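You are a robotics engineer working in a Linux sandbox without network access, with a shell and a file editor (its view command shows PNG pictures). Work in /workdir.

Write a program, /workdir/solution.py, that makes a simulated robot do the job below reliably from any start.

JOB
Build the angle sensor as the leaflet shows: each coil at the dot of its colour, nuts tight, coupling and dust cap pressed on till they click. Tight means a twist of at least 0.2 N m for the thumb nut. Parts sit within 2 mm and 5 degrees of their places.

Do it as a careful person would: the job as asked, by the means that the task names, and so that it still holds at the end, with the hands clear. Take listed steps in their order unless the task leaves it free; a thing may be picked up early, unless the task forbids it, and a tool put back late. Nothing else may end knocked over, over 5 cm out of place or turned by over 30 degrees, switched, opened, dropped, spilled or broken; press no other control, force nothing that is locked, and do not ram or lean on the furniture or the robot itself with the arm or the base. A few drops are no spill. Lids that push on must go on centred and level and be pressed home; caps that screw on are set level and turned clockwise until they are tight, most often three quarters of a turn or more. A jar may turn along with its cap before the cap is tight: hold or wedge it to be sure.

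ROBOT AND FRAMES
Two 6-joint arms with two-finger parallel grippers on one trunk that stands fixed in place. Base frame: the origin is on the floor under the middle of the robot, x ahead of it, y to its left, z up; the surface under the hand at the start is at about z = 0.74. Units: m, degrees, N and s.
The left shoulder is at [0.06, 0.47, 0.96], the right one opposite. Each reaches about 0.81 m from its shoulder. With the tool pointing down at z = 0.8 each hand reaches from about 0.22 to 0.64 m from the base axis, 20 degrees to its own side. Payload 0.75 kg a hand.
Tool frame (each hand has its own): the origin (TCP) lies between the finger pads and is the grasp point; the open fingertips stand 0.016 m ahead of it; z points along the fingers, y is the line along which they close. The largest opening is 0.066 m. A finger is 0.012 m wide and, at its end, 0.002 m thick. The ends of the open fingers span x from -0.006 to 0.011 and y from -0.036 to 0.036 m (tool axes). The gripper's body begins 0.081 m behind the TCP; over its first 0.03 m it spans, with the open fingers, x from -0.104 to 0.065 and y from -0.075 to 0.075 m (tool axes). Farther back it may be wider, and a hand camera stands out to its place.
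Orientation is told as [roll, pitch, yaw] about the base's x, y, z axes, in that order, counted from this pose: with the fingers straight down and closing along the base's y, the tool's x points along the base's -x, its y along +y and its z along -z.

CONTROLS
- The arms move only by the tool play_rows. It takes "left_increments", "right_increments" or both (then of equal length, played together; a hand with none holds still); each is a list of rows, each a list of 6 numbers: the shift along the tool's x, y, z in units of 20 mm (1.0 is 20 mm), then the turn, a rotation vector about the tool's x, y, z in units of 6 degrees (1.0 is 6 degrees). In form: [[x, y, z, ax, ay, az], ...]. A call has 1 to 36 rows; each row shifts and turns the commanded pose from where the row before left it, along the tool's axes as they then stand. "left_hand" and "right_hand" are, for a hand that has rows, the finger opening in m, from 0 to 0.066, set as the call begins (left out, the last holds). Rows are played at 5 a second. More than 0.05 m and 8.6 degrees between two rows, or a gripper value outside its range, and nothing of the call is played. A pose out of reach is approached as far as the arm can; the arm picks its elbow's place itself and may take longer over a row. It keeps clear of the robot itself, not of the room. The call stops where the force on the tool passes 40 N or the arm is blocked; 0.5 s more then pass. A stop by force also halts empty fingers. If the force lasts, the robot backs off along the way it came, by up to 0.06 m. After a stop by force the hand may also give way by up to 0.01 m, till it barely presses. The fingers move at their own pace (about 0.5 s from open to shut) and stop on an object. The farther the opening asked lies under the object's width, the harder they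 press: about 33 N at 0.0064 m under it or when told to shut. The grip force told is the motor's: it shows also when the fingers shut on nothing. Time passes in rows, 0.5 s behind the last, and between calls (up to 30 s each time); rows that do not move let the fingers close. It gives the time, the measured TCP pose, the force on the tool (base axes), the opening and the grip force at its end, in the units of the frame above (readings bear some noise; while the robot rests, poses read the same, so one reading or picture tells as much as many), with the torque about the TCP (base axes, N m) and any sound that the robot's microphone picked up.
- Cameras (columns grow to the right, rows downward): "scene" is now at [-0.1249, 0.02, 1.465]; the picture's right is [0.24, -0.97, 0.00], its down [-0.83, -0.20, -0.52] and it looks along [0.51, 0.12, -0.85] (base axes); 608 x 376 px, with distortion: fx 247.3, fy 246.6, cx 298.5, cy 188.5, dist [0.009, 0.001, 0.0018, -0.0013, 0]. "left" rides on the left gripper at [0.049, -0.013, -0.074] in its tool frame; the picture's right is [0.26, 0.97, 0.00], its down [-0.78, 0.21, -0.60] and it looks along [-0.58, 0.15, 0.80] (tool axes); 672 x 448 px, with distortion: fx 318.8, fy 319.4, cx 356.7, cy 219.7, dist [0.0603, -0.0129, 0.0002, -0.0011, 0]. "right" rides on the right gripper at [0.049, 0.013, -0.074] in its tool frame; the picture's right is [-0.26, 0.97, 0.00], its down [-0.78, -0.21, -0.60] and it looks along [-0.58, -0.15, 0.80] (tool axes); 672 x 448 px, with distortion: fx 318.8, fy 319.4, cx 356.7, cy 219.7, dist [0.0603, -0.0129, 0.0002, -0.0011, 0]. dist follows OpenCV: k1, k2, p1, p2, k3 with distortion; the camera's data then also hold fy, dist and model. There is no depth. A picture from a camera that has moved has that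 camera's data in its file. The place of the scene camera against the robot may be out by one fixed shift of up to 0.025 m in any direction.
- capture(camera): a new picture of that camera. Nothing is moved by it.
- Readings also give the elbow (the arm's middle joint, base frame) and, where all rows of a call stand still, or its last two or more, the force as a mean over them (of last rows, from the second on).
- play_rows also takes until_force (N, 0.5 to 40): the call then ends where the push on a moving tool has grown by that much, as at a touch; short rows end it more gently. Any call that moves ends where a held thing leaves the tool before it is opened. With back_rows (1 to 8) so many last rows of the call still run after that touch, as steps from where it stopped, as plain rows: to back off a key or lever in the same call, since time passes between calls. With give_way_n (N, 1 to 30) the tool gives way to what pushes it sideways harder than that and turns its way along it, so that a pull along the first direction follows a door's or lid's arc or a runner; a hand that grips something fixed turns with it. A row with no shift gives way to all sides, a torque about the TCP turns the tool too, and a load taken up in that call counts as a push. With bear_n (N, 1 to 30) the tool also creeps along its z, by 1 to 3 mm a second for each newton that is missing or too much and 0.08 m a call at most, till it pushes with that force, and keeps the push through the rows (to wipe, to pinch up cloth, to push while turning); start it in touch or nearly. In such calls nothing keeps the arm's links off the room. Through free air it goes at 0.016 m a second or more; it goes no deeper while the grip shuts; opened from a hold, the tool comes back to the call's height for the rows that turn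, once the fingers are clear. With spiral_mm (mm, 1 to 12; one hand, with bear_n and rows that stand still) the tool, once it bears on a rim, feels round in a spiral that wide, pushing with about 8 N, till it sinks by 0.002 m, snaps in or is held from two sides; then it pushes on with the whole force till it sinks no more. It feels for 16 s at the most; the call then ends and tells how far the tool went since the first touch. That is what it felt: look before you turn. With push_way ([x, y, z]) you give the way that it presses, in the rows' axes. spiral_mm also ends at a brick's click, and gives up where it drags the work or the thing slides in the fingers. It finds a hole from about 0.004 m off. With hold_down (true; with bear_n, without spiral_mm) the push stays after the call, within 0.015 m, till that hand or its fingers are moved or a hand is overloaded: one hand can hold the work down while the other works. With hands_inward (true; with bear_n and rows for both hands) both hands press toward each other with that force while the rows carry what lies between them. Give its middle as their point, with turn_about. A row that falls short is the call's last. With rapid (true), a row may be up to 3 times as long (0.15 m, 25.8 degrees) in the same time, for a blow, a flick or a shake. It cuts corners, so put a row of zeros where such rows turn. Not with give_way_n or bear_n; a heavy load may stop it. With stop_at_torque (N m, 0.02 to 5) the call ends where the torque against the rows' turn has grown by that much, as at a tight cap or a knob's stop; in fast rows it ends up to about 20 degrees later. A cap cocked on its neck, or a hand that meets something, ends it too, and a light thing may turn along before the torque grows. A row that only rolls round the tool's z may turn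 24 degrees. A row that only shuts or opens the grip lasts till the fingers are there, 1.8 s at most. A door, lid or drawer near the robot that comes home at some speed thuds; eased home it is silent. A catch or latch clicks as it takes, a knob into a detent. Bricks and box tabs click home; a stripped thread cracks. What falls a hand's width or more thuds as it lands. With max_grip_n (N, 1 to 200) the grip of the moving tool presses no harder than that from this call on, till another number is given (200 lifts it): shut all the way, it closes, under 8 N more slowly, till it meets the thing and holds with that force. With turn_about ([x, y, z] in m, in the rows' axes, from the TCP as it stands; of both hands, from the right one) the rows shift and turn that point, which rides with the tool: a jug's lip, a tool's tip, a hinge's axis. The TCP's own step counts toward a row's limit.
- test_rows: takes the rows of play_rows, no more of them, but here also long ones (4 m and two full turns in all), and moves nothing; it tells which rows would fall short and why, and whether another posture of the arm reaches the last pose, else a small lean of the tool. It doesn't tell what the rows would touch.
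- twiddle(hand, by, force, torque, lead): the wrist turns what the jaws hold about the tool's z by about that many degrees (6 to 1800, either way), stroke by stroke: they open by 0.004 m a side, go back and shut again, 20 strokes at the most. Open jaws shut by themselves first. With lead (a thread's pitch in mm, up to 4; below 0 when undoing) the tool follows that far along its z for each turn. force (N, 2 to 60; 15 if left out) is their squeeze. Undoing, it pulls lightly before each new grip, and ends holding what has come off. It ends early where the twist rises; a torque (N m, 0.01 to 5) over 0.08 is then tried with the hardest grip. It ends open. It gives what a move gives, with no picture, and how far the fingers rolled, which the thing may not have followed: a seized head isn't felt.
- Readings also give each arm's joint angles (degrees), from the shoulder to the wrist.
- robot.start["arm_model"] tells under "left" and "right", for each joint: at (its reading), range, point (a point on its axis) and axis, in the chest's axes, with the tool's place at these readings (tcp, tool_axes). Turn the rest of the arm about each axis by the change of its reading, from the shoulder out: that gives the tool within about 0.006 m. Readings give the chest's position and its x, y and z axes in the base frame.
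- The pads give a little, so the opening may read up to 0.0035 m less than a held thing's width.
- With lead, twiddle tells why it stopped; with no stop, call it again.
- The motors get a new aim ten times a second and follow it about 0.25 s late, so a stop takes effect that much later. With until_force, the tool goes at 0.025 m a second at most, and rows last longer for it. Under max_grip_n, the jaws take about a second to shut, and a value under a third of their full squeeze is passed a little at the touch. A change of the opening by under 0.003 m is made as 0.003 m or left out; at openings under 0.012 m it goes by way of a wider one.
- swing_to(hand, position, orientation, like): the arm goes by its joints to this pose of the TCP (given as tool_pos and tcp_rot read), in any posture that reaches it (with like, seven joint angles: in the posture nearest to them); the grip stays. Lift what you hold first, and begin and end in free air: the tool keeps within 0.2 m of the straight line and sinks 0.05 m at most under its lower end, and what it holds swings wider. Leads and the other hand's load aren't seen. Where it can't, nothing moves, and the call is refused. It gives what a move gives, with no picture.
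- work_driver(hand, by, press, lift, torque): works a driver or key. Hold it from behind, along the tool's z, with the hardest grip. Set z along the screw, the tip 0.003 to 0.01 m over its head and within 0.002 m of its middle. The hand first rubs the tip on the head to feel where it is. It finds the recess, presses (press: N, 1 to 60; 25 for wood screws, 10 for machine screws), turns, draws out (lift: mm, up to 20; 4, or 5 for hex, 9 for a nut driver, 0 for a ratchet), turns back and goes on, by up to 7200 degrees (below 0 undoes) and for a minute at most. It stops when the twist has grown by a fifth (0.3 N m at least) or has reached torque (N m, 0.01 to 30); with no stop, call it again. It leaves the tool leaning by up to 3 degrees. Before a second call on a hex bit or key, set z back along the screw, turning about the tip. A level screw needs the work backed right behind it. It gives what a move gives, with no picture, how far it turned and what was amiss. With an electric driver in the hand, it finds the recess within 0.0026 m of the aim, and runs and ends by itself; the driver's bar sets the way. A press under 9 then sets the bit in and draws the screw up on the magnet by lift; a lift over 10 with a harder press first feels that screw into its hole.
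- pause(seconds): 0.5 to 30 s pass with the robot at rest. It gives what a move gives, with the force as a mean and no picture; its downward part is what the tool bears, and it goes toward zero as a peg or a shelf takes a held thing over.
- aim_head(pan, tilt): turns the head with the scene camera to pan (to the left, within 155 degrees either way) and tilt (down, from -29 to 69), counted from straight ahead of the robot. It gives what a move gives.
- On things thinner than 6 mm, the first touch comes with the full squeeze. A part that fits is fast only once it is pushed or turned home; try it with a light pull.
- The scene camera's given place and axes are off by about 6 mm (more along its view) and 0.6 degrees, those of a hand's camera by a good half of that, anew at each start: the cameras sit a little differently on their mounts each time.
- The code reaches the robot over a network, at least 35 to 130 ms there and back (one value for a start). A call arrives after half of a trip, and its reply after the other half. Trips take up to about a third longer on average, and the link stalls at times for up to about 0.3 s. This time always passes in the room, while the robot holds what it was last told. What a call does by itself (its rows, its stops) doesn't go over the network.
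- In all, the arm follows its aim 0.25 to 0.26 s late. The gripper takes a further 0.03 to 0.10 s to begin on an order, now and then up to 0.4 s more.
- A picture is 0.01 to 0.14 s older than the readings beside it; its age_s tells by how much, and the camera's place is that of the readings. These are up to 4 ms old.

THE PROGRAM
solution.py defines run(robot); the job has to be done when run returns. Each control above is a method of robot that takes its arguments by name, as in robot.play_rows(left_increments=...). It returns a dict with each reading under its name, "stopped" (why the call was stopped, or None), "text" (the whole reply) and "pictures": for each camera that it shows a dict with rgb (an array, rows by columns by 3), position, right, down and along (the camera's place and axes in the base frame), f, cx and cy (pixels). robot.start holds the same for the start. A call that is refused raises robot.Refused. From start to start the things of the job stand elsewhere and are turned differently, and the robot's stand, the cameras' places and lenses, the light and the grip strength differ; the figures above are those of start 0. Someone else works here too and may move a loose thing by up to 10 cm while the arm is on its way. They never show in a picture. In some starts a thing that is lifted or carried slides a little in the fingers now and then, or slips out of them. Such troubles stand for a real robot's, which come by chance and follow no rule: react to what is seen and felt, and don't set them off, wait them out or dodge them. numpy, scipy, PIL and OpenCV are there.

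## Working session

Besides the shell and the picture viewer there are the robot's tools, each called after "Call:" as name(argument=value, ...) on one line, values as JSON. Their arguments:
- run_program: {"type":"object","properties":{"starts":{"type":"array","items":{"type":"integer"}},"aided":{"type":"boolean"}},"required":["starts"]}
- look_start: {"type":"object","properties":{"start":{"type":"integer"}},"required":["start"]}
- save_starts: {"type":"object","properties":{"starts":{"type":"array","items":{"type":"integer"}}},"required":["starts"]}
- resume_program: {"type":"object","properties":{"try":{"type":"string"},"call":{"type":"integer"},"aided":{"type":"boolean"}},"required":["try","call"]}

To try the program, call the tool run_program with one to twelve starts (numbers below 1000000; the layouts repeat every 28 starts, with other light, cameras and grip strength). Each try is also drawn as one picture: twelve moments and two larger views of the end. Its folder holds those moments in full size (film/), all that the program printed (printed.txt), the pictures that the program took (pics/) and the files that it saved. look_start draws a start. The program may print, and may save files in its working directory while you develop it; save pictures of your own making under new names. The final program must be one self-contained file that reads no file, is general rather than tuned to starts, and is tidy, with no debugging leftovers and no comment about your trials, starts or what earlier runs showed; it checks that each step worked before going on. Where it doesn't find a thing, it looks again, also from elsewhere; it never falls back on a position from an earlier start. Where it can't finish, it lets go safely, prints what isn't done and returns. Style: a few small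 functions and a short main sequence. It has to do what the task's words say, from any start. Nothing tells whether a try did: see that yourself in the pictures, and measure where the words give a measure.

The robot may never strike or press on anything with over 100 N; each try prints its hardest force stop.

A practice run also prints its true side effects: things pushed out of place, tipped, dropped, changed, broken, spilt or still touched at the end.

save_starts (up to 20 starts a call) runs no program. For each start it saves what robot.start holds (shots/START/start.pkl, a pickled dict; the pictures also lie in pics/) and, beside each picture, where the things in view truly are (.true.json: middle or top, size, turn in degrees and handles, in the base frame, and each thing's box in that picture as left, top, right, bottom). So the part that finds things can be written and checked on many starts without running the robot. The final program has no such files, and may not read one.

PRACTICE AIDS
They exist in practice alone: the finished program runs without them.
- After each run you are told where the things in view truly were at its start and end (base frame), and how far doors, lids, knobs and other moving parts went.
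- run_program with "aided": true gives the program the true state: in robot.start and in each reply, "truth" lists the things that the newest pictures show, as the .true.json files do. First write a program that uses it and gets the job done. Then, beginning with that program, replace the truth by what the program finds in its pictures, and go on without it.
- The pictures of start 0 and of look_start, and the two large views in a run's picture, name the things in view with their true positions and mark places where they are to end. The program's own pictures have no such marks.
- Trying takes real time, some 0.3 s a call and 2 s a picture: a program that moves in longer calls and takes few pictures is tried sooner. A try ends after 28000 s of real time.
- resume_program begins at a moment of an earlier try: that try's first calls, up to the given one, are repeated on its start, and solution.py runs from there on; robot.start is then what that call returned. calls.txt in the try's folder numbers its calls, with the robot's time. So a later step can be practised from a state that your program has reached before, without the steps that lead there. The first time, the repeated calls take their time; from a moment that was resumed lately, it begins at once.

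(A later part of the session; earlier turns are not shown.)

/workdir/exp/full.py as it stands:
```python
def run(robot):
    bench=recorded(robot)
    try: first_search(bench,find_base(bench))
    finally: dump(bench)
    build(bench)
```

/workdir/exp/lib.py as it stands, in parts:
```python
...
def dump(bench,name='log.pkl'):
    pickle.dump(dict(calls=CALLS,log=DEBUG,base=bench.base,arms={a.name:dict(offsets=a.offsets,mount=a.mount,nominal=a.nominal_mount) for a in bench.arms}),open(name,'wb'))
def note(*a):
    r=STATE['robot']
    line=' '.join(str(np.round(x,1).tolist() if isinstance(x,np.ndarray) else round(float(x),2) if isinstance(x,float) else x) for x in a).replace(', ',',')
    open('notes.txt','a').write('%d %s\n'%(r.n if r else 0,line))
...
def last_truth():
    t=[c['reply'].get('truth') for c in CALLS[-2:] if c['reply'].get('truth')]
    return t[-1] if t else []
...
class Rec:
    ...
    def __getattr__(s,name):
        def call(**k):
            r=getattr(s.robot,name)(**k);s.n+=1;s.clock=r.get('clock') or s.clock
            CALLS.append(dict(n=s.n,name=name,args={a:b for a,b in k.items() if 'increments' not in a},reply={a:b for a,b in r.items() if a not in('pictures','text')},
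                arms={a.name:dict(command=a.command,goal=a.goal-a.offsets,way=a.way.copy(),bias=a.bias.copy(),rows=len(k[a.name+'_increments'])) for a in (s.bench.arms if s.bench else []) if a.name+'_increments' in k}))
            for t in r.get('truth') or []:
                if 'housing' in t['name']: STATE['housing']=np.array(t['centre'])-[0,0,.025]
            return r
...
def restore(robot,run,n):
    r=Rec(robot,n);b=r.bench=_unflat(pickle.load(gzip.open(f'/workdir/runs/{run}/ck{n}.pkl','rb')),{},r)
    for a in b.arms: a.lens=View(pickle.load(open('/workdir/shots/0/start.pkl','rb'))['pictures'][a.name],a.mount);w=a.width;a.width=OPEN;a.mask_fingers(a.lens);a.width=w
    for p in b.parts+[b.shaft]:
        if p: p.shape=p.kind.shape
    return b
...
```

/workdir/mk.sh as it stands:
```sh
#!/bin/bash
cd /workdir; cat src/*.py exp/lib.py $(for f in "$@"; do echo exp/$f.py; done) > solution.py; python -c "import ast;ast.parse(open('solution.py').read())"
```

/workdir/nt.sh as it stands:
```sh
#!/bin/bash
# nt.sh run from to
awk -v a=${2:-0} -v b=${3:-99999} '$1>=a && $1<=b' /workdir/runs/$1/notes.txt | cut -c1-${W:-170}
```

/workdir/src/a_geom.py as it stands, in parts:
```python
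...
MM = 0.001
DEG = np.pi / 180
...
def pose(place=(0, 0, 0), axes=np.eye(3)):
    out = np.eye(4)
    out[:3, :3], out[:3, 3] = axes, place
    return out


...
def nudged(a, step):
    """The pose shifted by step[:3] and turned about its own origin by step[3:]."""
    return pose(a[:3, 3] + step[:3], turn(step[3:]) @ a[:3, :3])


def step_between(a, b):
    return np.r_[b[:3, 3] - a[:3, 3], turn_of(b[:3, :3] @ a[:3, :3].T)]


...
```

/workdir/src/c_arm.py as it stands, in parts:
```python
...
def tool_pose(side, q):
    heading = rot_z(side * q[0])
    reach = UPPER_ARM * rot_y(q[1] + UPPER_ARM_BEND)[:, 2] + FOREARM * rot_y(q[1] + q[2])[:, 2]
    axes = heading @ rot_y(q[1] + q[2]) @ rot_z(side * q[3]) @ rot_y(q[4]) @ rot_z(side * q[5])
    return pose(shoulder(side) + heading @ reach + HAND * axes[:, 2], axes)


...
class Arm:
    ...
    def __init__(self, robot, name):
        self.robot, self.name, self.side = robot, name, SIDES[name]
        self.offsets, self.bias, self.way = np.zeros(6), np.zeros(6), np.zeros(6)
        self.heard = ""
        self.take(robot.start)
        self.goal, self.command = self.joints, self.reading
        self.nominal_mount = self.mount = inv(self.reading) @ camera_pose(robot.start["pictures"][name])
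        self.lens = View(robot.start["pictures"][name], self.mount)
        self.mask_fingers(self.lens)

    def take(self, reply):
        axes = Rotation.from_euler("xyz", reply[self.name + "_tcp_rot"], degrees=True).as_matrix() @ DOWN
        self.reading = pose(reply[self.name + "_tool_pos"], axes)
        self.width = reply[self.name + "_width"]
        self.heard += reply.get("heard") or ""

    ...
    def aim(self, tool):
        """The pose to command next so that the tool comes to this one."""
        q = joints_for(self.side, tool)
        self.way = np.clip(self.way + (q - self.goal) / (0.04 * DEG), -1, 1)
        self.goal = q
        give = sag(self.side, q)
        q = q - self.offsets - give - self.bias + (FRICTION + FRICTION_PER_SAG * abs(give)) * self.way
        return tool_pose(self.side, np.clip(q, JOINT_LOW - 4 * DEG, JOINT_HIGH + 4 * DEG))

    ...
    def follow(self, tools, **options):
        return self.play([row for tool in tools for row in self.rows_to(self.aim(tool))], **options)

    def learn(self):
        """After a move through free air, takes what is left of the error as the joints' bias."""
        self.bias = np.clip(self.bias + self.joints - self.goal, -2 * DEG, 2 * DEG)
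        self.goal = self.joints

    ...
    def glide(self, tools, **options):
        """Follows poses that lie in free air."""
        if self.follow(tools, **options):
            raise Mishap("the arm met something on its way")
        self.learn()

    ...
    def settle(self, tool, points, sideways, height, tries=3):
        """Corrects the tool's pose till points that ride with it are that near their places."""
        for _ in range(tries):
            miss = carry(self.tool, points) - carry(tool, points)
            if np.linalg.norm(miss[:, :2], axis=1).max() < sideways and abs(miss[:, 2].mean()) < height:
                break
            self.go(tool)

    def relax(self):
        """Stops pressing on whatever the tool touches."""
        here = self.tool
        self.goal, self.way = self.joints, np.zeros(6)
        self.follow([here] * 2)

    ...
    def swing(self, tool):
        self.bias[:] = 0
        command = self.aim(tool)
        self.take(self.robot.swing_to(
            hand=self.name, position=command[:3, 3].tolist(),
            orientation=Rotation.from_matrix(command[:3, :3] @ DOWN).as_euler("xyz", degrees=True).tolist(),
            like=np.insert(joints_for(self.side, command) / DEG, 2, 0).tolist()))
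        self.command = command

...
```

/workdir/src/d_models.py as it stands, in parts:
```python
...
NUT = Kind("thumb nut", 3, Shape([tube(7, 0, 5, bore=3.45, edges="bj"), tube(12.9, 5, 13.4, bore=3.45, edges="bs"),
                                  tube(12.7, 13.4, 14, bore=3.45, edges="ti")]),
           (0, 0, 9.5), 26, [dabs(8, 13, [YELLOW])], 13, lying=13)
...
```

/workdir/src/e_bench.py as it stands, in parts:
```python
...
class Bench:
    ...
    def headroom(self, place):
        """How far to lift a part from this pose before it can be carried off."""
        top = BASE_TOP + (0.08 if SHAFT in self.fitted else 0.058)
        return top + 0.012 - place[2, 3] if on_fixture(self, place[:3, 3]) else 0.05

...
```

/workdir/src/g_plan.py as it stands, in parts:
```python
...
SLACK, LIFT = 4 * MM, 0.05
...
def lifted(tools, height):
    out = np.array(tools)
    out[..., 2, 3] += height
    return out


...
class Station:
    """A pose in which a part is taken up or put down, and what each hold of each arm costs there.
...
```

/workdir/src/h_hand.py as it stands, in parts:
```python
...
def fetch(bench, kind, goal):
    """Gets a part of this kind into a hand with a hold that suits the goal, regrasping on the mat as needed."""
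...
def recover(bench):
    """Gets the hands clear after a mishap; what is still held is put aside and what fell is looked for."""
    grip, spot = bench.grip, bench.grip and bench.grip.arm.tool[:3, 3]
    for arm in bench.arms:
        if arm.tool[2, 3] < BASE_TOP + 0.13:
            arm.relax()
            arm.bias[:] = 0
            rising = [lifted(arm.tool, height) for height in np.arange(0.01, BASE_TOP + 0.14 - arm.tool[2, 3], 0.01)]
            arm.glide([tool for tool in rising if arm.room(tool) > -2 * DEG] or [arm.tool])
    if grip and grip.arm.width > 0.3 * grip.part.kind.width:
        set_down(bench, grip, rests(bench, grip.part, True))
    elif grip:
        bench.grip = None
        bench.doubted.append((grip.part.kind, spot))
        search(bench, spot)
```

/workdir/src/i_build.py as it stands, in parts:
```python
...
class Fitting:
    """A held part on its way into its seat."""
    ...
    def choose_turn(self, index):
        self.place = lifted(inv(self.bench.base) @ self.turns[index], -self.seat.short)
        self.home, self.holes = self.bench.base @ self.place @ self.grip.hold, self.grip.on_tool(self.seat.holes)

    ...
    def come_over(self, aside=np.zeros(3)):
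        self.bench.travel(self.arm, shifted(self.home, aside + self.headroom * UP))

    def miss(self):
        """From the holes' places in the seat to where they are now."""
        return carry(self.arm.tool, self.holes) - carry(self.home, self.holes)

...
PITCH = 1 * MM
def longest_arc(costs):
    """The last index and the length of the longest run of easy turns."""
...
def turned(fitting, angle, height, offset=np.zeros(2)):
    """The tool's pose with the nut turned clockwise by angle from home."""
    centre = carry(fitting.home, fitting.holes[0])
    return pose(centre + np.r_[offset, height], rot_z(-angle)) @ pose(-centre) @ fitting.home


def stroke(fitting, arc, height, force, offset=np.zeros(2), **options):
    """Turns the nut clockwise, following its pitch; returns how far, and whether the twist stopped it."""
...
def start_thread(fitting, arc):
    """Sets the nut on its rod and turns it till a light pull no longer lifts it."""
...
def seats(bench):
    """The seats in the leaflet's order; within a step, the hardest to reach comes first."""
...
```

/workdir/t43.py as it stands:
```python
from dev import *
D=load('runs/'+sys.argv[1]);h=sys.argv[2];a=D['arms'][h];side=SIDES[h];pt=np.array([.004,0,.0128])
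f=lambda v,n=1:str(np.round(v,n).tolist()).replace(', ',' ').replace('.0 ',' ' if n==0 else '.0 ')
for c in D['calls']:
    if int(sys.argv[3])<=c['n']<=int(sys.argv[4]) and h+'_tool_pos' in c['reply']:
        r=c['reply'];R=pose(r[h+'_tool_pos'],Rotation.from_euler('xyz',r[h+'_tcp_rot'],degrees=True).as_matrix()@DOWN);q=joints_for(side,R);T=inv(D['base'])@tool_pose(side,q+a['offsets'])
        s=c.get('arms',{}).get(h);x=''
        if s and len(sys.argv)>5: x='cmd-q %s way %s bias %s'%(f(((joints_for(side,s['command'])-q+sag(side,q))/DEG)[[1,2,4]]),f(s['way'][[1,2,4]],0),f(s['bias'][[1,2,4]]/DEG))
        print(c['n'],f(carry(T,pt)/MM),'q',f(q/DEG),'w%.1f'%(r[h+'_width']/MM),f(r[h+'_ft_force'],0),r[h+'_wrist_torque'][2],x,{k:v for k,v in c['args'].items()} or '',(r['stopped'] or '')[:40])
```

```bash
cd /workdir && python - <<'E'
s=open('src/c_arm.py').read()
s=s.replace("self.offsets, self.bias, self.way = np.zeros(6), np.zeros(6), np.zeros(6)","self.offsets, self.way = np.zeros(6), np.zeros(6)")
s=s.replace("give - self.bias + ","give + ")
s=s.replace('''        """After a move through free air, takes what is left of the error as the joints' bias."""
        self.bias = np.clip(self.bias + self.joints - self.goal, -2 * DEG, 2 * DEG)
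''','''        """After a move through free air, puts what is left of the error down to the commanded pose."""
        error = step_between(tool_pose(self.side, self.goal - self.offsets), self.reading)
        self.command = nudged(self.command, error * np.clip(np.linalg.norm(error[:3]) / (4 * MM), 0.4, 1))
''')
s=s.replace("        self.bias[:] = 0\n","")
s=s.replace('''        self.width = reply[self.name + "_width"]
''','''        self.width, self.twist = reply[self.name + "_width"], reply[self.name + "_wrist_torque"][2]
''')
open('src/c_arm.py','w').write(s)
s=open('src/h_hand.py').read()
s=s.replace("            arm.bias[:] = 0\n","")
open('src/h_hand.py','w').write(s)
s=open('exp/lib.py').read()
s=s.replace("bias=a.bias.copy(),","")
open('exp/lib.py','w').write(s)
s=open('t43.py').read()
s=s.replace(" bias %s'","'").replace(",f(s['bias'][[1,2,4]]/DEG)","")
open('t43.py','w').write(s)
E
cat > exp/e22.py <<'E'
def tn(name):
    T=[t for t in last_truth() if name in t['name'] and t['centre'][2]>.79]
    return (T[0]['centre'],T[0]['yaw'],T[0]['tilt']) if T else None
def run(robot):
    bench=restore(robot,'036_start22',522);seat=seats(bench)[14]
    def goal(part):
        place = lifted(bench.base @ seat.pose, seat.short)
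        return Station(bench, part, place, bench.headroom(place), 5, 60 * DEG * (seat.kind is NUT))
    try:
        grip=fetch(bench,NUT,goal)
        fitting, arm = Fitting(bench, grip, seat), grip.arm
        first, arc = longest_arc(fitting.costs);fitting.choose_turn(first);fitting.come_over()
        total=done=start_thread(fitting,arc)
        here=arm.tool;h=fitting.height()
        for z in (2,4,6,8,10,12,8,4,0):
            arm.follow([lifted(here,z*MM)]);note('up',z,(fitting.height()-h)/MM,np.array(CALLS[-1]['reply'][arm.name+'_ft_force']),tn('nut'),tn('end plate'))
        n=0
        while n<4:
            height = max(seat.gate - PITCH * total / (2 * np.pi), 0)-2*MM
            arm.relax();arm.grip(NUT.width + 2 * SLACK)
            arm.glide([turned(fitting, a, height) for a in np.linspace(done, -2 * DEG, int(done / (7.5 * DEG)) + 2)] + [turned(fitting, 0, height)])
            arm.settle(turned(fitting, 0, height), fitting.holes, 1 * MM, 1 * MM, 2)
            arm.grip(0)
            if total<5.2*2*np.pi: done,_=stroke(fitting,arc,height,0)
            else:
                for a in np.arange(4*DEG,arc,4*DEG):
                    arm.follow([turned(fitting,a,height)]);note('  step',round(a/DEG),arm.twist,tn('nut')[1],fitting.miss()[0]/MM,arm.width/MM)
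                done=a;n+=arm.twist>0.2
            total+=done
        for thr in (.1,.15,.2,.25):
            arm.relax();arm.grip(NUT.width + 2 * SLACK)
            arm.glide([turned(fitting, a, height+.01) for a in np.linspace(done, -2 * DEG, int(done / (7.5 * DEG)) + 2)])
            arm.settle(turned(fitting, 0, height), fitting.holes, 1 * MM, 1 * MM, 3)
            arm.grip(0);done,_=stroke(fitting,arc,height,0,stop_at_torque=thr);note(thr,tn('nut'))
    finally: dump(bench)
E
./mk.sh e22
```

```text
(no output)
```

Call:
resume_program(try="036_start22", call=522, aided=true)

```text
start 22: the program ran to its end; ended at 1332 s after 330 calls; force stops 0; side effects: as nut0 is still touched; picture: runs/045_start22/film.png
truly, at the start (base frame, m): coil middle [0.383, 0.386, 0.759], turned -83.0 degrees; coil middle [0.434, 0.533, 0.753], turned -75.0 degrees; coil middle [0.34, 0.288, 0.759], turned -90.0 degrees; coil middle [0.435, 0.309, 0.756], turned -74.0 degrees; coil middle [0.384, 0.322, 0.759], turned 27.0 degrees; coil middle [0.407, 0.458, 0.752], turned 174.0 degrees; ball bearing middle [0.631, 0.461, 0.745], turned -32.0 degrees; ball bearing middle [0.458, -0.291, 0.745], turned -98.0 degrees; magnet shaft middle [0.51, 0.27, 0.779], turned 10.0 degrees; spacer middle [0.345, 0.188, 0.759], turned 93.0 degrees; spacer middle [0.597, 0.118, 0.759], turned -95.0 degrees; spacer middle [0.48, -0.077, 0.759], turned -56.0 degrees; round circuit board middle [0.367, -0.236, 0.764], turned 4.0 degrees; end plate middle [0.646, -0.191, 0.751], turned -170.0 degrees; thumb nut middle [0.396, 0.247, 0.747], turned -71.0 degrees; thumb nut middle [0.298, 0.073, 0.747], turned 122.0 degrees
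truly, at the end (base frame, m): ball bearing middle [0.47, 0.1, 0.821], turned -163.0 degrees; spacer middle [0.44, 0.049, 0.779], turned -93.0 degrees; round circuit board middle [0.47, 0.1, 0.811], turned -90.0 degrees; end plate middle [0.47, 0.101, 0.811], turned -90.0 degrees; thumb nut middle [0.53, 0.1, 0.818], turned 134.0 degrees; thumb nut middle [0.298, 0.073, 0.747], turned 122.0 degrees; thumb nut middle [0.342, -0.017, 0.747], turned 156.0 degrees; shaft coupling middle [0.292, 0.018, 0.748], turned -57.0 degrees; dust cap middle [0.531, -0.032, 0.747], turned -71.0 degrees; angle sensor housing middle [0.47, 0.1, 0.785], turned -90.0 degrees; leaflet middle [0.791, 0.187, 0.873], turned -105.0 degrees
```

```bash
cd /workdir && ./nt.sh 045_start22 | grep -v "step" | cut -c1-130; ./nt.sh 045_start22 | grep "step" | awk '{printf "%s:%s/%s ", $3,$4,$5; if($3==84) print $6,$7}'
```

```text
522 route thumb nut 1 left 0.16 10.0 0.03 0.12594707
524 loose 0.71 0 [0.7,-1.2,-0.9,-5.4,-0.1,0.1]
527 gripped 24.4 [0.0,0.1,-1.0]
529 held 0.65 64 [-1.3,0.4,0.5,-1.3,-4.2,0.3]
532 held 0.65 62 [1.3,-0.1,-1.6,0.1,5.1,-0.0]
532 sensor 0.59 65 [-1.1,-0.1,-0.2,0.0,-0.1,0.0]
534  peck 0 [0.9,-0.0] 0.0 dz 0.0
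535  peck 0 [0.5,0.2] 0.0 dz 0.0
536  peck 0 [0.3,0.0] 0.0 dz 0.0
537  stroke 79 [0.8,0.8,5.0] tq 0.09 [-9.0,6.0,5.5] 
538 pull -0.01
540 up 2 -0.1 [3.7,-2.8,-7.2] ([0.53,0.1,0.824],-50.0,0) ([0.469,0.101,0.811],-90.0,0)
541 up 4 -0.1 [13.5,-8.7,-7.1] ([0.53,0.1,0.824],-50.0,0) ([0.469,0.101,0.811],-90.0,0)
542 up 6 -0.1 [9.8,-7.6,-8.3] ([0.53,0.1,0.824],-50.0,0) ([0.469,0.101,0.811],-90.0,0)
543 up 8 -0.1 [7.3,-5.0,-10.1] ([0.53,0.1,0.824],-50.0,0) ([0.469,0.101,0.811],-90.0,0)
544 up 10 1.38 [2.6,-1.2,-12.4] ([0.529,0.101,0.825],-50.0,1) ([0.469,0.101,0.811],-90.0,1)
545 up 12 1.49 [9.1,-5.5,-11.5] ([0.529,0.101,0.825],-50.0,1) ([0.469,0.101,0.811],-90.0,1)
546 up 8 -0.1 [11.4,-7.5,-1.4] ([0.53,0.1,0.824],-50.0,0) ([0.469,0.101,0.811],-90.0,0)
547 up 4 -0.2 [10.8,-7.3,4.4] ([0.53,0.1,0.824],-50.0,0) ([0.469,0.101,0.811],-90.0,0)
548 up 0 -0.19 [4.3,-2.6,6.5] ([0.53,0.1,0.824],-50.0,0) ([0.47,0.101,0.811],-90.0,0)
554  stroke 79 [1.1,0.0,3.8] tq 0.1 [-8.9,5.0,2.7] 
561  stroke 80 [0.8,1.0,3.9] tq 0.1 [-13.2,9.4,3.4] 
567  stroke 80 [1.1,1.1,3.0] tq 0.11 [-12.8,9.3,2.0] 
574  stroke 80 [0.2,2.2,-1.2] tq 0.11 [-10.1,6.9,0.5] 
581  stroke 80 [0.8,0.4,2.7] tq 0.08 [-9.1,7.0,1.8] 
588  stroke 80 [0.8,1.3,2.2] tq 0.1 [-11.4,8.1,1.4] 
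594  stroke 80 [0.9,0.5,0.4] tq 0.07 [-7.5,6.0,0.6] 
601  stroke 79 [-0.1,2.2,-0.4] tq 0.08 [-11.1,8.1,-0.1] 
608  stroke 80 [0.8,1.1,1.2] tq 0.1 [-1.6,1.7,3.6] 
613  stroke 80 [1.1,0.6,0.9] tq 0.11 [-11.0,7.3,0.9] 
620  stroke 80 [0.6,1.2,-0.8] tq 0.11 [-12.4,9.0,0.8] 
627  stroke 80 [0.7,1.1,-0.4] tq 0.13 [-12.0,9.8,0.9] 
634  stroke 80 [1.8,-1.1,3.8] tq 0.11 [-4.6,2.8,3.0] 
640  stroke 80 [1.1,0.2,0.5] tq 0.1 [-11.6,8.5,2.0] 
647  stroke 80 [0.2,1.8,-4.9] tq 0.12 [-10.0,7.1,-3.2] 
653  stroke 80 [0.7,0.8,-2.1] tq 0.1 [-10.6,7.9,0.4] 
660  stroke 80 [1.1,-0.2,0.6] tq 0.09 [-11.4,7.9,1.1] 
667  stroke 80 [0.5,1.1,-0.7] tq 0.08 [-12.6,8.5,-0.1] 
674  stroke 80 [0.6,1.6,-1.1] tq 0.1 [-14.2,10.1,0.2] 
681  stroke 79 [1.7,-0.6,3.8] tq 0.13 [-9.5,7.8,2.9] 
688  stroke 80 [0.8,1.7,-1.6] tq 0.12 [-12.1,8.6,-0.2] 
695  stroke 80 [0.9,0.9,-2.1] tq 0.17 [-10.0,7.4,0.3] 
702  stroke 80 [0.8,1.0,-1.4] tq 0.05 [-11.0,7.8,-0.8] 
831  stroke 79 [0.4,2.0,-2.0] tq 0.49 [-9.2,6.3,-0.3] 
831 0.1 ([0.53,0.1,0.818],135.0,0)
837  stroke 79 [0.5,1.3,-2.5] tq 0.52 [-7.6,4.7,-1.4] 
837 0.15 ([0.53,0.1,0.818],135.0,0)
844  stroke 79 [0.2,1.6,-1.5] tq 0.53 [-11.1,7.4,-0.3] 
844 0.2 ([0.53,0.1,0.818],134.0,0)
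852  stroke 79 [1.1,0.4,0.0] tq 0.39 [-8.3,4.5,1.0] 
852 0.25 ([0.53,0.1,0.818],134.0,0)
4:0.14/-96.0 8:0.1/-100.0 12:0.09/-104.0 16:0.1/-108.0 20:0.15/-111.0 24:0.12/-116.0 28:0.12/-119.0 32:0.12/-124.0 36:0.13/-127.0 40:0.14/-131.0 44:0.1/-135.0 48:0.09/-139.0 52:0.07/-143.0 56:0.09/-147.0 60:0.12/-151.0 64:0.08/-155.0 68:0.1/-159.0 72:0.11/-163.0 76:0.11/-167.0 4:0.14/-172.0 8:0.1/-175.0 12:0.14/-179.0 16:0.17/177.0 20:0.19/173.0 24:0.21/169.0 28:0.23/165.0 32:0.26/162.0 36:0.31/158.0 40:0.32/156.0 44:0.22/156.0 48:0.18/156.0 52:0.25/156.0 56:0.38/155.0 60:0.33/152.0 64:0.38/149.0 68:0.48/146.0 72:0.46/144.0 76:0.41/144.0 4:0.27/144.0 8:0.37/144.0 12:0.51/143.0 16:0.43/143.0 20:0.36/143.0 24:0.28/143.0 28:0.2/143.0 32:0.14/143.0 36:0.29/143.0 40:0.44/142.0 44:0.44/142.0 48:0.39/142.0 52:0.31/142.0 56:0.29/142.0 60:0.17/141.0 64:0.17/141.0 68:0.35/141.0 72:0.48/141.0 76:0.43/141.0 4:0.17/141.0 8:0.3/141.0 12:0.5/141.0 16:0.46/140.0 20:0.41/140.0 24:0.27/140.0 28:0.27/140.0 32:0.18/140.0 36:0.2/140.0 40:0.38/140.0 44:0.45/139.0 48:0.41/139.0 52:0.35/139.0 56:0.33/139.0 60:0.25/139.0 64:0.19/139.0 68:0.21/139.0 72:0.35/139.0 76:0.52/138.0 4:0.22/139.0 8:0.19/138.0 12:0.38/138.0 16:0.47/138.0 20:0.45/138.0 24:0.37/138.0 28:0.34/138.0 32:0.26/137.0 36:0.2/137.0 40:0.26/137.0 44:0.42/137.0 48:0.45/137.0 52:0.39/137.0 56:0.37/137.0 60:0.26/136.0 64:0.24/136.0 68:0.14/136.0 72:0.27/136.0 76:0.42/136.0 
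```

```bash
cd /workdir && python t43.py 045_start22 left 627 660 v | cut -c1-150
```

```text
627 [59.7 0.4 58.9] q [36.0 54.4 46.6 6.5 71.9 -31.3] w24.4 [-12 10 1.0] 0.13 cmd-q [0.5 0.3 -0.5] way [1 -1 1.0]  
628 [59.7 0.4 58.8] q [36.0 54.4 46.6 6.5 71.9 -31.4] w24.4 [0 1 -0.0] 0.05 cmd-q [-0.0 0.0 -0.0] way [0 -0 0.0]  
629 [59.2 0.9 59.2] q [36.0 54.4 46.5 6.5 72.2 -31.4] w34.3 [-8 7 -1.0] 0.01 cmd-q [-0.0 0.1 -0.3] way [0 -0 0.0] {'left_hand': 0.034} 
630 [57.9 1.2 58.3] q [40.7 55.5 44.5 -8.9 74.8 57.2] w34.3 [-3 2 -3.0] 0.04 cmd-q [-0.9 0.2 -0.4] way [-1 1 -1.0]  
631 [60.7 -0.3 59.1] q [40.7 55.5 44.5 -9.0 74.0 57.0] w34.3 [0 -1 -3.0] 0.07 cmd-q [-0.9 -0.5 0.4] way [-1 -1 -1.0]  
632 [62.1 -1.3 63.0] q [40.7 55.5 43.7 -9.1 74.4 57.0] w34.3 [10 -7 -1.0] -0.05 cmd-q [-1.0 0.3 0.2] way [-1 -1 1.0]  
633 [62.0 0.5 63.0] q [40.6 55.5 43.7 -9.3 74.8 57.0] w24.8 [-1 2 -0.0] -0.08 cmd-q [-0.8 -0.5 -0.2] way [-1 -1 1.0] {'left_hand': 0.0} 
634 [60.7 -1.7 63.1] q [36.1 53.4 47.9 6.6 70.4 -31.0] w24.8 [-5 3 3.0] 0.11 cmd-q [1.5 -0.9 0.9] way [1 -1 1.0]  
635 [60.7 -1.7 63.0] q [36.1 53.4 47.9 6.6 70.4 -31.2] w24.8 [6 -4 1.0] 0.07 cmd-q [-0.0 -0.0 0.0] way [-0 0 -0.0]  
636 [60.8 -1.6 63.0] q [36.1 53.3 48.0 6.5 70.3 -31.2] w33.7 [5 -2 0.0] -0.01 cmd-q [0.0 -0.1 0.1] way [-0 0 -0.0] {'left_hand': 0.034} 
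637 [55.9 0.8 55.8] q [40.8 55.6 44.9 -8.8 74.6 57.6] w33.7 [5 -4 -3.0] 0.07 cmd-q [-1.0 -0.2 -0.2] way [-1 1 -1.0]  
638 [59.9 -0.1 59.4] q [40.8 55.2 45.0 -9.3 73.7 57.3] w33.7 [0 -1 -3.0] 0.12 cmd-q [-0.6 -1.0 0.6] way [-1 -1 -1.0]  
639 [60.0 0.0 60.0] q [40.8 55.1 45.0 -9.3 73.8 57.2] w24.8 [-2 2 -2.0] 0.09 cmd-q [-0.7 -0.7 0.2] way [-1 -1 -1.0] {'left_hand': 0.0} 
640 [60.1 -0.5 59.8] q [36.0 54.1 47.0 6.5 71.3 -31.6] w24.8 [-12 8 2.0] 0.1 cmd-q [0.7 0.1 -0.2] way [1 -1 1.0]  
641 [60.0 -0.4 59.8] q [36.0 54.3 46.7 6.4 71.7 -31.7] w24.8 [1 -1 -1.0] -0.03 cmd-q [-0.2 0.3 -0.4] way [-0 0 0.0]  
642 [60.2 -0.3 59.8] q [36.0 54.3 46.6 6.4 71.8 -31.7] w33.7 [6 -4 0.0] 0.01 cmd-q [-0.2 0.4 -0.4] way [-0 0 0.0] {'left_hand': 0.034} 
643 [60.5 0.0 61.0] q [40.6 55.4 44.2 -9.0 74.4 57.0] w33.7 [6 -6 -2.0] 0.09 cmd-q [-0.8 0.5 -0.1] way [-1 1 -1.0]  
644 [60.8 -0.2 61.2] q [40.7 55.5 44.1 -9.1 74.5 57.0] w33.7 [0 -0 3.0] -0.06 cmd-q [0.6 0.7 -0.2] way [1 1 -1.0]  
645 [59.4 0.6 56.9] q [40.7 55.5 44.8 -9.1 73.9 57.1] w33.7 [-1 2 2.0] -0.06 cmd-q [1.0 -0.2 0.4] way [1 1 -1.0]  
646 [58.3 -0.1 54.6] q [40.9 55.8 44.8 -9.3 74.0 57.3] w24.1 [-4 6 0.0] -0.07 cmd-q [0.7 0.2 0.1] way [1 1 -1.0] {'left_hand': 0.0} 
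647 [59.2 1.0 54.4] q [36.0 54.5 47.3 6.2 71.2 -30.8] w24.4 [-10 7 -3.0] 0.12 cmd-q [0.3 -0.1 -0.1] way [1 -1 1.0]  
648 [59.1 1.1 54.5] q [36.1 54.6 47.1 6.2 71.4 -30.9] w24.4 [-10 8 -5.0] -0.05 cmd-q [-0.1 0.2 -0.2] way [0 -0 0.0]  
649 [59.5 1.0 54.2] q [36.1 54.5 47.2 6.1 71.2 -30.9] w34.3 [7 -4 0.0] -0.02 cmd-q [-0.1 0.1 -0.0] way [0 -0 0.0] {'left_hand': 0.034} 
650 [58.8 0.8 60.2] q [40.7 55.4 44.4 -9.1 74.7 57.6] w34.3 [0 -0 -2.0] 0.1 cmd-q [-0.8 0.4 -0.5] way [-1 1 -1.0]  
651 [59.8 0.1 58.2] q [40.7 55.6 44.4 -9.2 74.3 57.4] w34.3 [-0 -0 2.0] 0.06 cmd-q [0.8 0.3 0.0] way [1 1 -1.0]  
652 [59.9 0.3 57.5] q [40.7 55.7 44.3 -9.2 74.3 57.2] w24.8 [-5 5 2.0] 0.11 cmd-q [0.8 0.4 -0.0] way [1 1 -1.0] {'left_hand': 0.0} 
653 [59.7 0.1 57.2] q [36.0 54.2 47.3 6.4 71.1 -31.4] w24.8 [-11 8 0.0] 0.1 cmd-q [0.6 -0.2 0.1] way [1 -1 1.0]  
654 [59.7 0.1 57.2] q [36.0 54.3 47.0 6.4 71.3 -31.5] w24.8 [-10 8 -4.0] -0.07 cmd-q [-0.1 0.2 -0.2] way [-0 0 -0.0]  
655 [60.1 0.1 57.1] q [36.0 54.3 47.1 6.3 71.1 -31.6] w33.7 [6 -5 0.0] -0.01 cmd-q [-0.1 0.1 0.0] way [-0 0 -0.0] {'left_hand': 0.034} 
656 [58.4 0.7 59.7] q [40.7 55.3 44.6 -8.9 74.6 57.1] w33.7 [1 -0 -3.0] 0.09 cmd-q [-0.8 0.2 -0.3] way [-1 1 -1.0]  
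657 [59.8 -0.2 57.5] q [40.7 56.0 43.8 -9.0 74.6 57.0] w33.7 [-10 8 0.0] 0.0 cmd-q [0.5 0.2 -0.4] way [1 -1 -1.0]  
658 [59.0 0.9 57.9] q [40.7 55.9 43.9 -9.1 74.9 57.1] w33.7 [9 -8 -3.0] -0.05 cmd-q [-1.3 0.9 -0.7] way [-1 1 -1.0]  
659 [60.3 0.2 59.7] q [40.7 55.4 44.5 -9.3 74.1 57.3] w24.8 [1 -0 0.0] -0.08 cmd-q [-0.7 0.1 0.3] way [-1 1 -1.0] {'left_hand': 0.0} 
660 [60.1 -0.8 59.8] q [36.1 53.6 48.0 6.5 70.4 -31.2] w24.8 [-11 8 1.0] 0.09 cmd-q [1.2 -0.9 0.8] way [1 -1 1.0]  
```

```bash
cd /workdir && ls && wc -l src/*.py exp/lib.py exp/full.py && cat mk.sh && cat src/a_geom.py src/c_arm.py
```

```text
both.sh
cams7.pkl
cams7b.pkl
dev.py
exp
mk.sh
mont.py
nt.sh
pics
runs
shots
solution.py
src
src_old1
start0
t1.py
t10.py
t11.py
t12.py
t13.py
t14.py
t15.py
t16.py
t17.py
t18.py
t19.py
t2.py
t20.py
t21.py
t22.py
t23.py
t24.py
t25.py
t26.py
t27.py
t3.py
t30.py
t31.py
t32.py
t33.py
t34.py
t35.py
t36.py
t4.py
t40.py
t41.py
t42.py
t43.py
t44.py
t45.py
t46.py
t47.py
t5.py
t6.py
t7.py
t8.py
t9.py
v
    79 src/a_geom.py
   269 src/b_vis.py
   224 src/c_arm.py
    73 src/d_models.py
   271 src/e_bench.py
   229 src/f_survey.py
   175 src/g_plan.py
   166 src/h_hand.py
   423 src/i_build.py
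    95 exp/lib.py
     5 exp/full.py
  2009 total
#!/bin/bash
cd /workdir; cat src/*.py exp/lib.py $(for f in "$@"; do echo exp/$f.py; done) > solution.py; python -c "import ast;ast.parse(open('solution.py').read())"
import functools
import itertools
from collections import namedtuple

import cv2
import numpy as np
from scipy.ndimage import maximum_filter1d
from scipy.optimize import least_squares
from scipy.sparse.csgraph import dijkstra
from scipy.spatial.transform import Rotation

MM = 0.001
DEG = np.pi / 180
UP = np.array([0.0, 0.0, 1.0])


class Mishap(Exception):
    """A step did not work and is to be tried afresh."""


# ---------------------------------------------------------------- poses

def turn(vector):
    return cv2.Rodrigues(np.asarray(vector, float))[0]


def turn_of(matrix):
    return Rotation.from_matrix(matrix).as_rotvec()


def rot_y(angle):
    return turn([0, angle, 0])


def rot_z(angle):
    return turn([0, 0, angle])


def pose(place=(0, 0, 0), axes=np.eye(3)):
    out = np.eye(4)
    out[:3, :3], out[:3, 3] = axes, place
    return out


def inv(a):
    return pose(-a[:3, :3].T @ a[:3, 3], a[:3, :3].T)


def carry(a, points):
    return np.asarray(points) @ a[:3, :3].T + a[:3, 3]


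def shifted(a, by):
    return pose(a[:3, 3] + by, a[:3, :3])


def nudged(a, step):
    """The pose shifted by step[:3] and turned about its own origin by step[3:]."""
    return pose(a[:3, 3] + step[:3], turn(step[3:]) @ a[:3, :3])


def step_between(a, b):
    return np.r_[b[:3, 3] - a[:3, 3], turn_of(b[:3, :3] @ a[:3, :3].T)]


def unit(v):
    return v / np.maximum(np.linalg.norm(v, axis=-1, keepdims=True), 1e-12)


def polar(radius, degrees):
    return radius * np.cos(degrees * DEG), radius * np.sin(degrees * DEG)


def yaw_of(a):
    return np.arctan2(a[1, 0], a[0, 0])


def wrap(angle):
    return (angle + np.pi) % (2 * np.pi) - np.pi


# ---------------------------------------------------------------- the arms

SIDES = {"left": -1, "right": 1}
DOWN = np.diag([-1.0, 1.0, -1.0])
UPPER_ARM, UPPER_ARM_BEND, FOREARM, HAND = np.hypot(0.0595, 0.3), np.arctan2(0.0595, 0.3), 0.3, 0.1997
JOINT_LOW = np.array([-75, -98, 28, -169, 10, -169]) * DEG
JOINT_HIGH = np.array([125, 68, 170, 169, 121, 169]) * DEG
FRICTION, FRICTION_PER_SAG = np.array([0.2, 0.1, 0.04, 0.04, 0.06, 0.15]) * DEG, 0.55
STIFFNESS = np.array([3, 4.7, 4, 1, 2.4, 0.2]) / DEG
ROW_UNITS = np.array([20 * MM] * 3 + [6 * DEG] * 3)
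OPEN = 0.066
FINGER = np.array([(14.6, -1.4, 9.2, 0.2, 2.3), (-42, -26, 24.3, 5, 27), (-47, -28, 28, 5.4, 29), (-54, -29, 29.8, 6, 30),
                   (-61, -29, 26, 6, 30), (-81, -24, 22, 4, 30)]) * MM  # sections: z, span in x, span in y


def box_points(x, y, z, pitch):
    """Points on the faces of a box whose spans are given in mm."""
    lines = [np.linspace(low, high, int((high - low) / pitch) + 2) for low, high in (x, y, z)]
    grid = np.stack(np.meshgrid(*lines), -1).reshape(-1, 3)
    return grid[((grid == grid.min(0)) | (grid == grid.max(0))).any(1)] * MM


def finger_points(opening, heights, across):
    """Points round one finger's sections at these heights along the tool."""
    x0, x1, y0, y1 = (np.interp(-heights, -FINGER[:, 0], column)[:, None] for column in FINGER.T[1:])
    a, b = (g.ravel() for g in np.meshgrid(np.linspace(0, 1, across), [0, 0.5, 1]))
    points = np.broadcast_arrays(x0 + a * (x1 - x0), opening / 2 + y0 + b * (y1 - y0), heights[:, None])
    return np.stack(points, -1).reshape(-1, 3)


@functools.lru_cache(64)
def gripper_points(side, opening):
    finger = finger_points(opening, np.r_[14.6:-20:-3.5, -20:-82:-6] * MM, 6)
    camera = box_points((-7.5, 7.5), (-7.5, 7.5), (-15, 0), 5) @ turn(np.array([-0.15 * side, -0.62, 0])).T
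    return np.vstack([finger, finger * [1, -1, 1], camera + np.array([49, 13 * side, -74]) * MM,
                      box_points((-30, 30), (-75, 75), (-106, -81), 12), box_points((30, 60), (-20, 20), (-104, -90), 10),
                      box_points((-104, -66), (-48, 48), (-145, -105), 19), box_points((-36, 36), (-36, 36), (-230, -106), 30)])


def shoulder(side):
    return np.array([0.06, -0.47 * side, 0.96])


def tool_pose(side, q):
    heading = rot_z(side * q[0])
    reach = UPPER_ARM * rot_y(q[1] + UPPER_ARM_BEND)[:, 2] + FOREARM * rot_y(q[1] + q[2])[:, 2]
    axes = heading @ rot_y(q[1] + q[2]) @ rot_z(side * q[3]) @ rot_y(q[4]) @ rot_z(side * q[5])
    return pose(shoulder(side) + heading @ reach + HAND * axes[:, 2], axes)


def joints_for(side, tool):
    """Joint angles for a tool pose or a stack of them; a pose out of reach gives a straight elbow."""
    wrist = tool[..., :3, 3] - HAND * tool[..., :3, 2] - shoulder(side)
    heading = np.arctan2(wrist[..., 1], wrist[..., 0])
    out, up = np.hypot(wrist[..., 0], wrist[..., 1]), wrist[..., 2]
    bend = np.arccos(np.clip((out ** 2 + up ** 2 - UPPER_ARM ** 2 - FOREARM ** 2) / (2 * UPPER_ARM * FOREARM), -1, 1))
    lean = np.arctan2(out, up) - np.arctan2(FOREARM * np.sin(bend), UPPER_ARM + FOREARM * np.cos(bend))
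    ch, sh, cp, sp = np.cos(heading), np.sin(heading), np.cos(lean + bend), np.sin(lean + bend)
    forearm = np.stack([ch * cp, sh * cp, -sp, -sh, ch, 0 * ch, ch * sp, sh * sp, cp], -1).reshape(heading.shape + (3, 3))
    m = forearm @ tool[..., :3, :3]
    return np.stack([side * heading, lean - UPPER_ARM_BEND, bend + UPPER_ARM_BEND,
                     side * np.arctan2(m[..., 1, 2], m[..., 0, 2]), np.arccos(np.clip(m[..., 2, 2], -1, 1)),
                     side * np.arctan2(m[..., 2, 1], -m[..., 2, 0])], -1)


def jacobian(side, q):
    tool = tool_pose(side, q)
    return np.array([step_between(tool, tool_pose(side, q + step)) for step in 1e-5 * np.eye(6)]).T / 1e-5


def sag(side, q):
    """How far the joints give under the weight of the arm."""
    lever = -jacobian(side, q)[2]
    upper, fore = lever[1] - lever[2], FOREARM * np.sin(q[1] + q[2])
    hand = lever[2] - fore
    return np.array([0, 3 * upper + 2.1 * fore + 0.5 * hand, 1.9 * fore + hand, 3.3 * lever[3], 1.6 * lever[4], 0]) * DEG


def line_between(a, b, stride, swing=7 * DEG):
    """Poses along the straight way from a to b, b included."""
    step = step_between(a, b)
    count = max(1, int(np.ceil(max(np.linalg.norm(step[:3]) / stride, np.linalg.norm(step[3:]) / swing) - 0.05)))
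    return [nudged(a, step * (k + 1) / count) for k in range(count)]


class Arm:
    """One arm. Poses are true ones: the joints' offsets, sag and friction are allowed for here."""

    def __init__(self, robot, name):
        self.robot, self.name, self.side = robot, name, SIDES[name]
        self.offsets, self.way = np.zeros(6), np.zeros(6)
        self.heard = ""
        self.take(robot.start)
        self.goal, self.command = self.joints, self.reading
        self.nominal_mount = self.mount = inv(self.reading) @ camera_pose(robot.start["pictures"][name])
        self.lens = View(robot.start["pictures"][name], self.mount)
        self.mask_fingers(self.lens)

    def take(self, reply):
        axes = Rotation.from_euler("xyz", reply[self.name + "_tcp_rot"], degrees=True).as_matrix() @ DOWN
        self.reading = pose(reply[self.name + "_tool_pos"], axes)
        self.width, self.twist = reply[self.name + "_width"], reply[self.name + "_wrist_torque"][2]
        self.heard += reply.get("heard") or ""

    @property
    def joints(self):
        return joints_for(self.side, self.reading) + self.offsets

    @property
    def tool(self):
        return tool_pose(self.side, self.joints)

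    def room(self, tools):
        """The least room that any joint has left in these poses."""
        q = joints_for(self.side, tools) - self.offsets
        return np.minimum(q - JOINT_LOW, JOINT_HIGH - q).min(-1)

    def aim(self, tool):
        """The pose to command next so that the tool comes to this one."""
        q = joints_for(self.side, tool)
        self.way = np.clip(self.way + (q - self.goal) / (0.04 * DEG), -1, 1)
        self.goal = q
        give = sag(self.side, q)
        q = q - self.offsets - give + (FRICTION + FRICTION_PER_SAG * abs(give)) * self.way
        return tool_pose(self.side, np.clip(q, JOINT_LOW - 4 * DEG, JOINT_HIGH + 4 * DEG))

    def rows_to(self, command):
        rows = []
        for stop in line_between(self.command, command, 45 * MM, 8 * DEG):
            step = inv(self.command) @ stop
            row = np.round(np.r_[step[:3, 3], turn_of(step[:3, :3])] / ROW_UNITS, 2)
            self.command = self.command @ pose((row * ROW_UNITS)[:3], turn((row * ROW_UNITS)[3:]))
            rows.append(row.tolist())
        return rows

    def play(self, rows, opening=None, **options):
        """Plays the rows and returns why they stopped short, if they did; losing a part is a mishap."""
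        if opening is not None:
            options[self.name + "_hand"] = float(np.clip(opening, 0, OPEN))
        for first in range(0, len(rows), 36):
            reply = self.robot.play_rows(**{self.name + "_increments": rows[first:first + 36]}, **options)
            self.take(reply)
            if reply["stopped"]:
                note("STOP", reply["stopped"][:110])
                self.goal, self.command = self.joints, self.reading
                if "left the tool" in reply["stopped"]:
                    raise Mishap("the part slipped out of the fingers")
                return reply["stopped"]
        return None

    def follow(self, tools, **options):
        return self.play([row for tool in tools for row in self.rows_to(self.aim(tool))], **options)

    def learn(self):
        """After a move through free air, puts what is left of the error down to the commanded pose."""
        error = step_between(tool_pose(self.side, self.goal - self.offsets), self.reading)
        self.command = nudged(self.command, error * np.clip(np.linalg.norm(error[:3]) / (4 * MM), 0.4, 1))
        self.goal = self.joints

    def move(self, tool, stride=20 * MM, **options):
        return self.follow(line_between(tool_pose(self.side, self.goal), tool, stride), **options)

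    def glide(self, tools, **options):
        """Follows poses that lie in free air."""
        if self.follow(tools, **options):
            raise Mishap("the arm met something on its way")
        self.learn()

    def go(self, tool, stride=10 * MM, **options):
        self.glide(line_between(tool_pose(self.side, self.goal), tool, stride), **options)

    def settle(self, tool, points, sideways, height, tries=3):
        """Corrects the tool's pose till points that ride with it are that near their places."""
        for _ in range(tries):
            miss = carry(self.tool, points) - carry(tool, points)
            if np.linalg.norm(miss[:, :2], axis=1).max() < sideways and abs(miss[:, 2].mean()) < height:
                break
            self.go(tool)

    def relax(self):
        """Stops pressing on whatever the tool touches."""
        here = self.tool
        self.goal, self.way = self.joints, np.zeros(6)
        self.follow([here] * 2)

    def leaning(self, tool, depth):
        """The pose to aim at so that the shoulder alone presses down by this much."""
        q = joints_for(self.side, tool)
        return tool_pose(self.side, q + np.eye(6)[1] * depth / np.linalg.norm(tool[:2, 3] - shoulder(self.side)[:2]))

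    def pressing(self, tool, point, force):
        """The pose to aim at so that a point that rides with the tool presses straight down with this force."""
        q = joints_for(self.side, tool)
        load = np.r_[-force * UP, np.cross(tool[:3, :3] @ point, -force * UP)]
        return tool_pose(self.side, q + jacobian(self.side, q).T @ load / STIFFNESS)

    def swing(self, tool):
        command = self.aim(tool)
        self.take(self.robot.swing_to(
            hand=self.name, position=command[:3, 3].tolist(),
            orientation=Rotation.from_matrix(command[:3, :3] @ DOWN).as_euler("xyz", degrees=True).tolist(),
            like=np.insert(joints_for(self.side, command) / DEG, 2, 0).tolist()))
        self.command = command

    def grip(self, opening, **options):
        return self.play([[0] * 6], opening, **options)

    def look(self):
        picture = self.robot.capture(camera=self.name)["pictures"][self.name]
        read = joints_for(self.side, camera_pose(picture) @ inv(self.nominal_mount))
        view = View(picture, tool_pose(self.side, read + self.offsets) @ self.mount)
        view.read_joints = read
        self.mask_fingers(view)
        return view

    def mask_fingers(self, view):
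        for (top, *_), (bottom, *_) in zip(FINGER, FINGER[1:]):
            for way in (1, -1):
                pixels = view.pixels(finger_points(self.width, np.linspace(top, bottom, 5), 5) * [1, way, 1], self.mount)
                hull = cv2.convexHull(np.rint(pixels[pixels[:, 0] > -999]).astype(np.int32))
                cv2.fillConvexPoly(view.free, hull, 0)
                cv2.polylines(view.free, [hull], True, 0, 7 if top == FINGER[0, 0] else 15)
```

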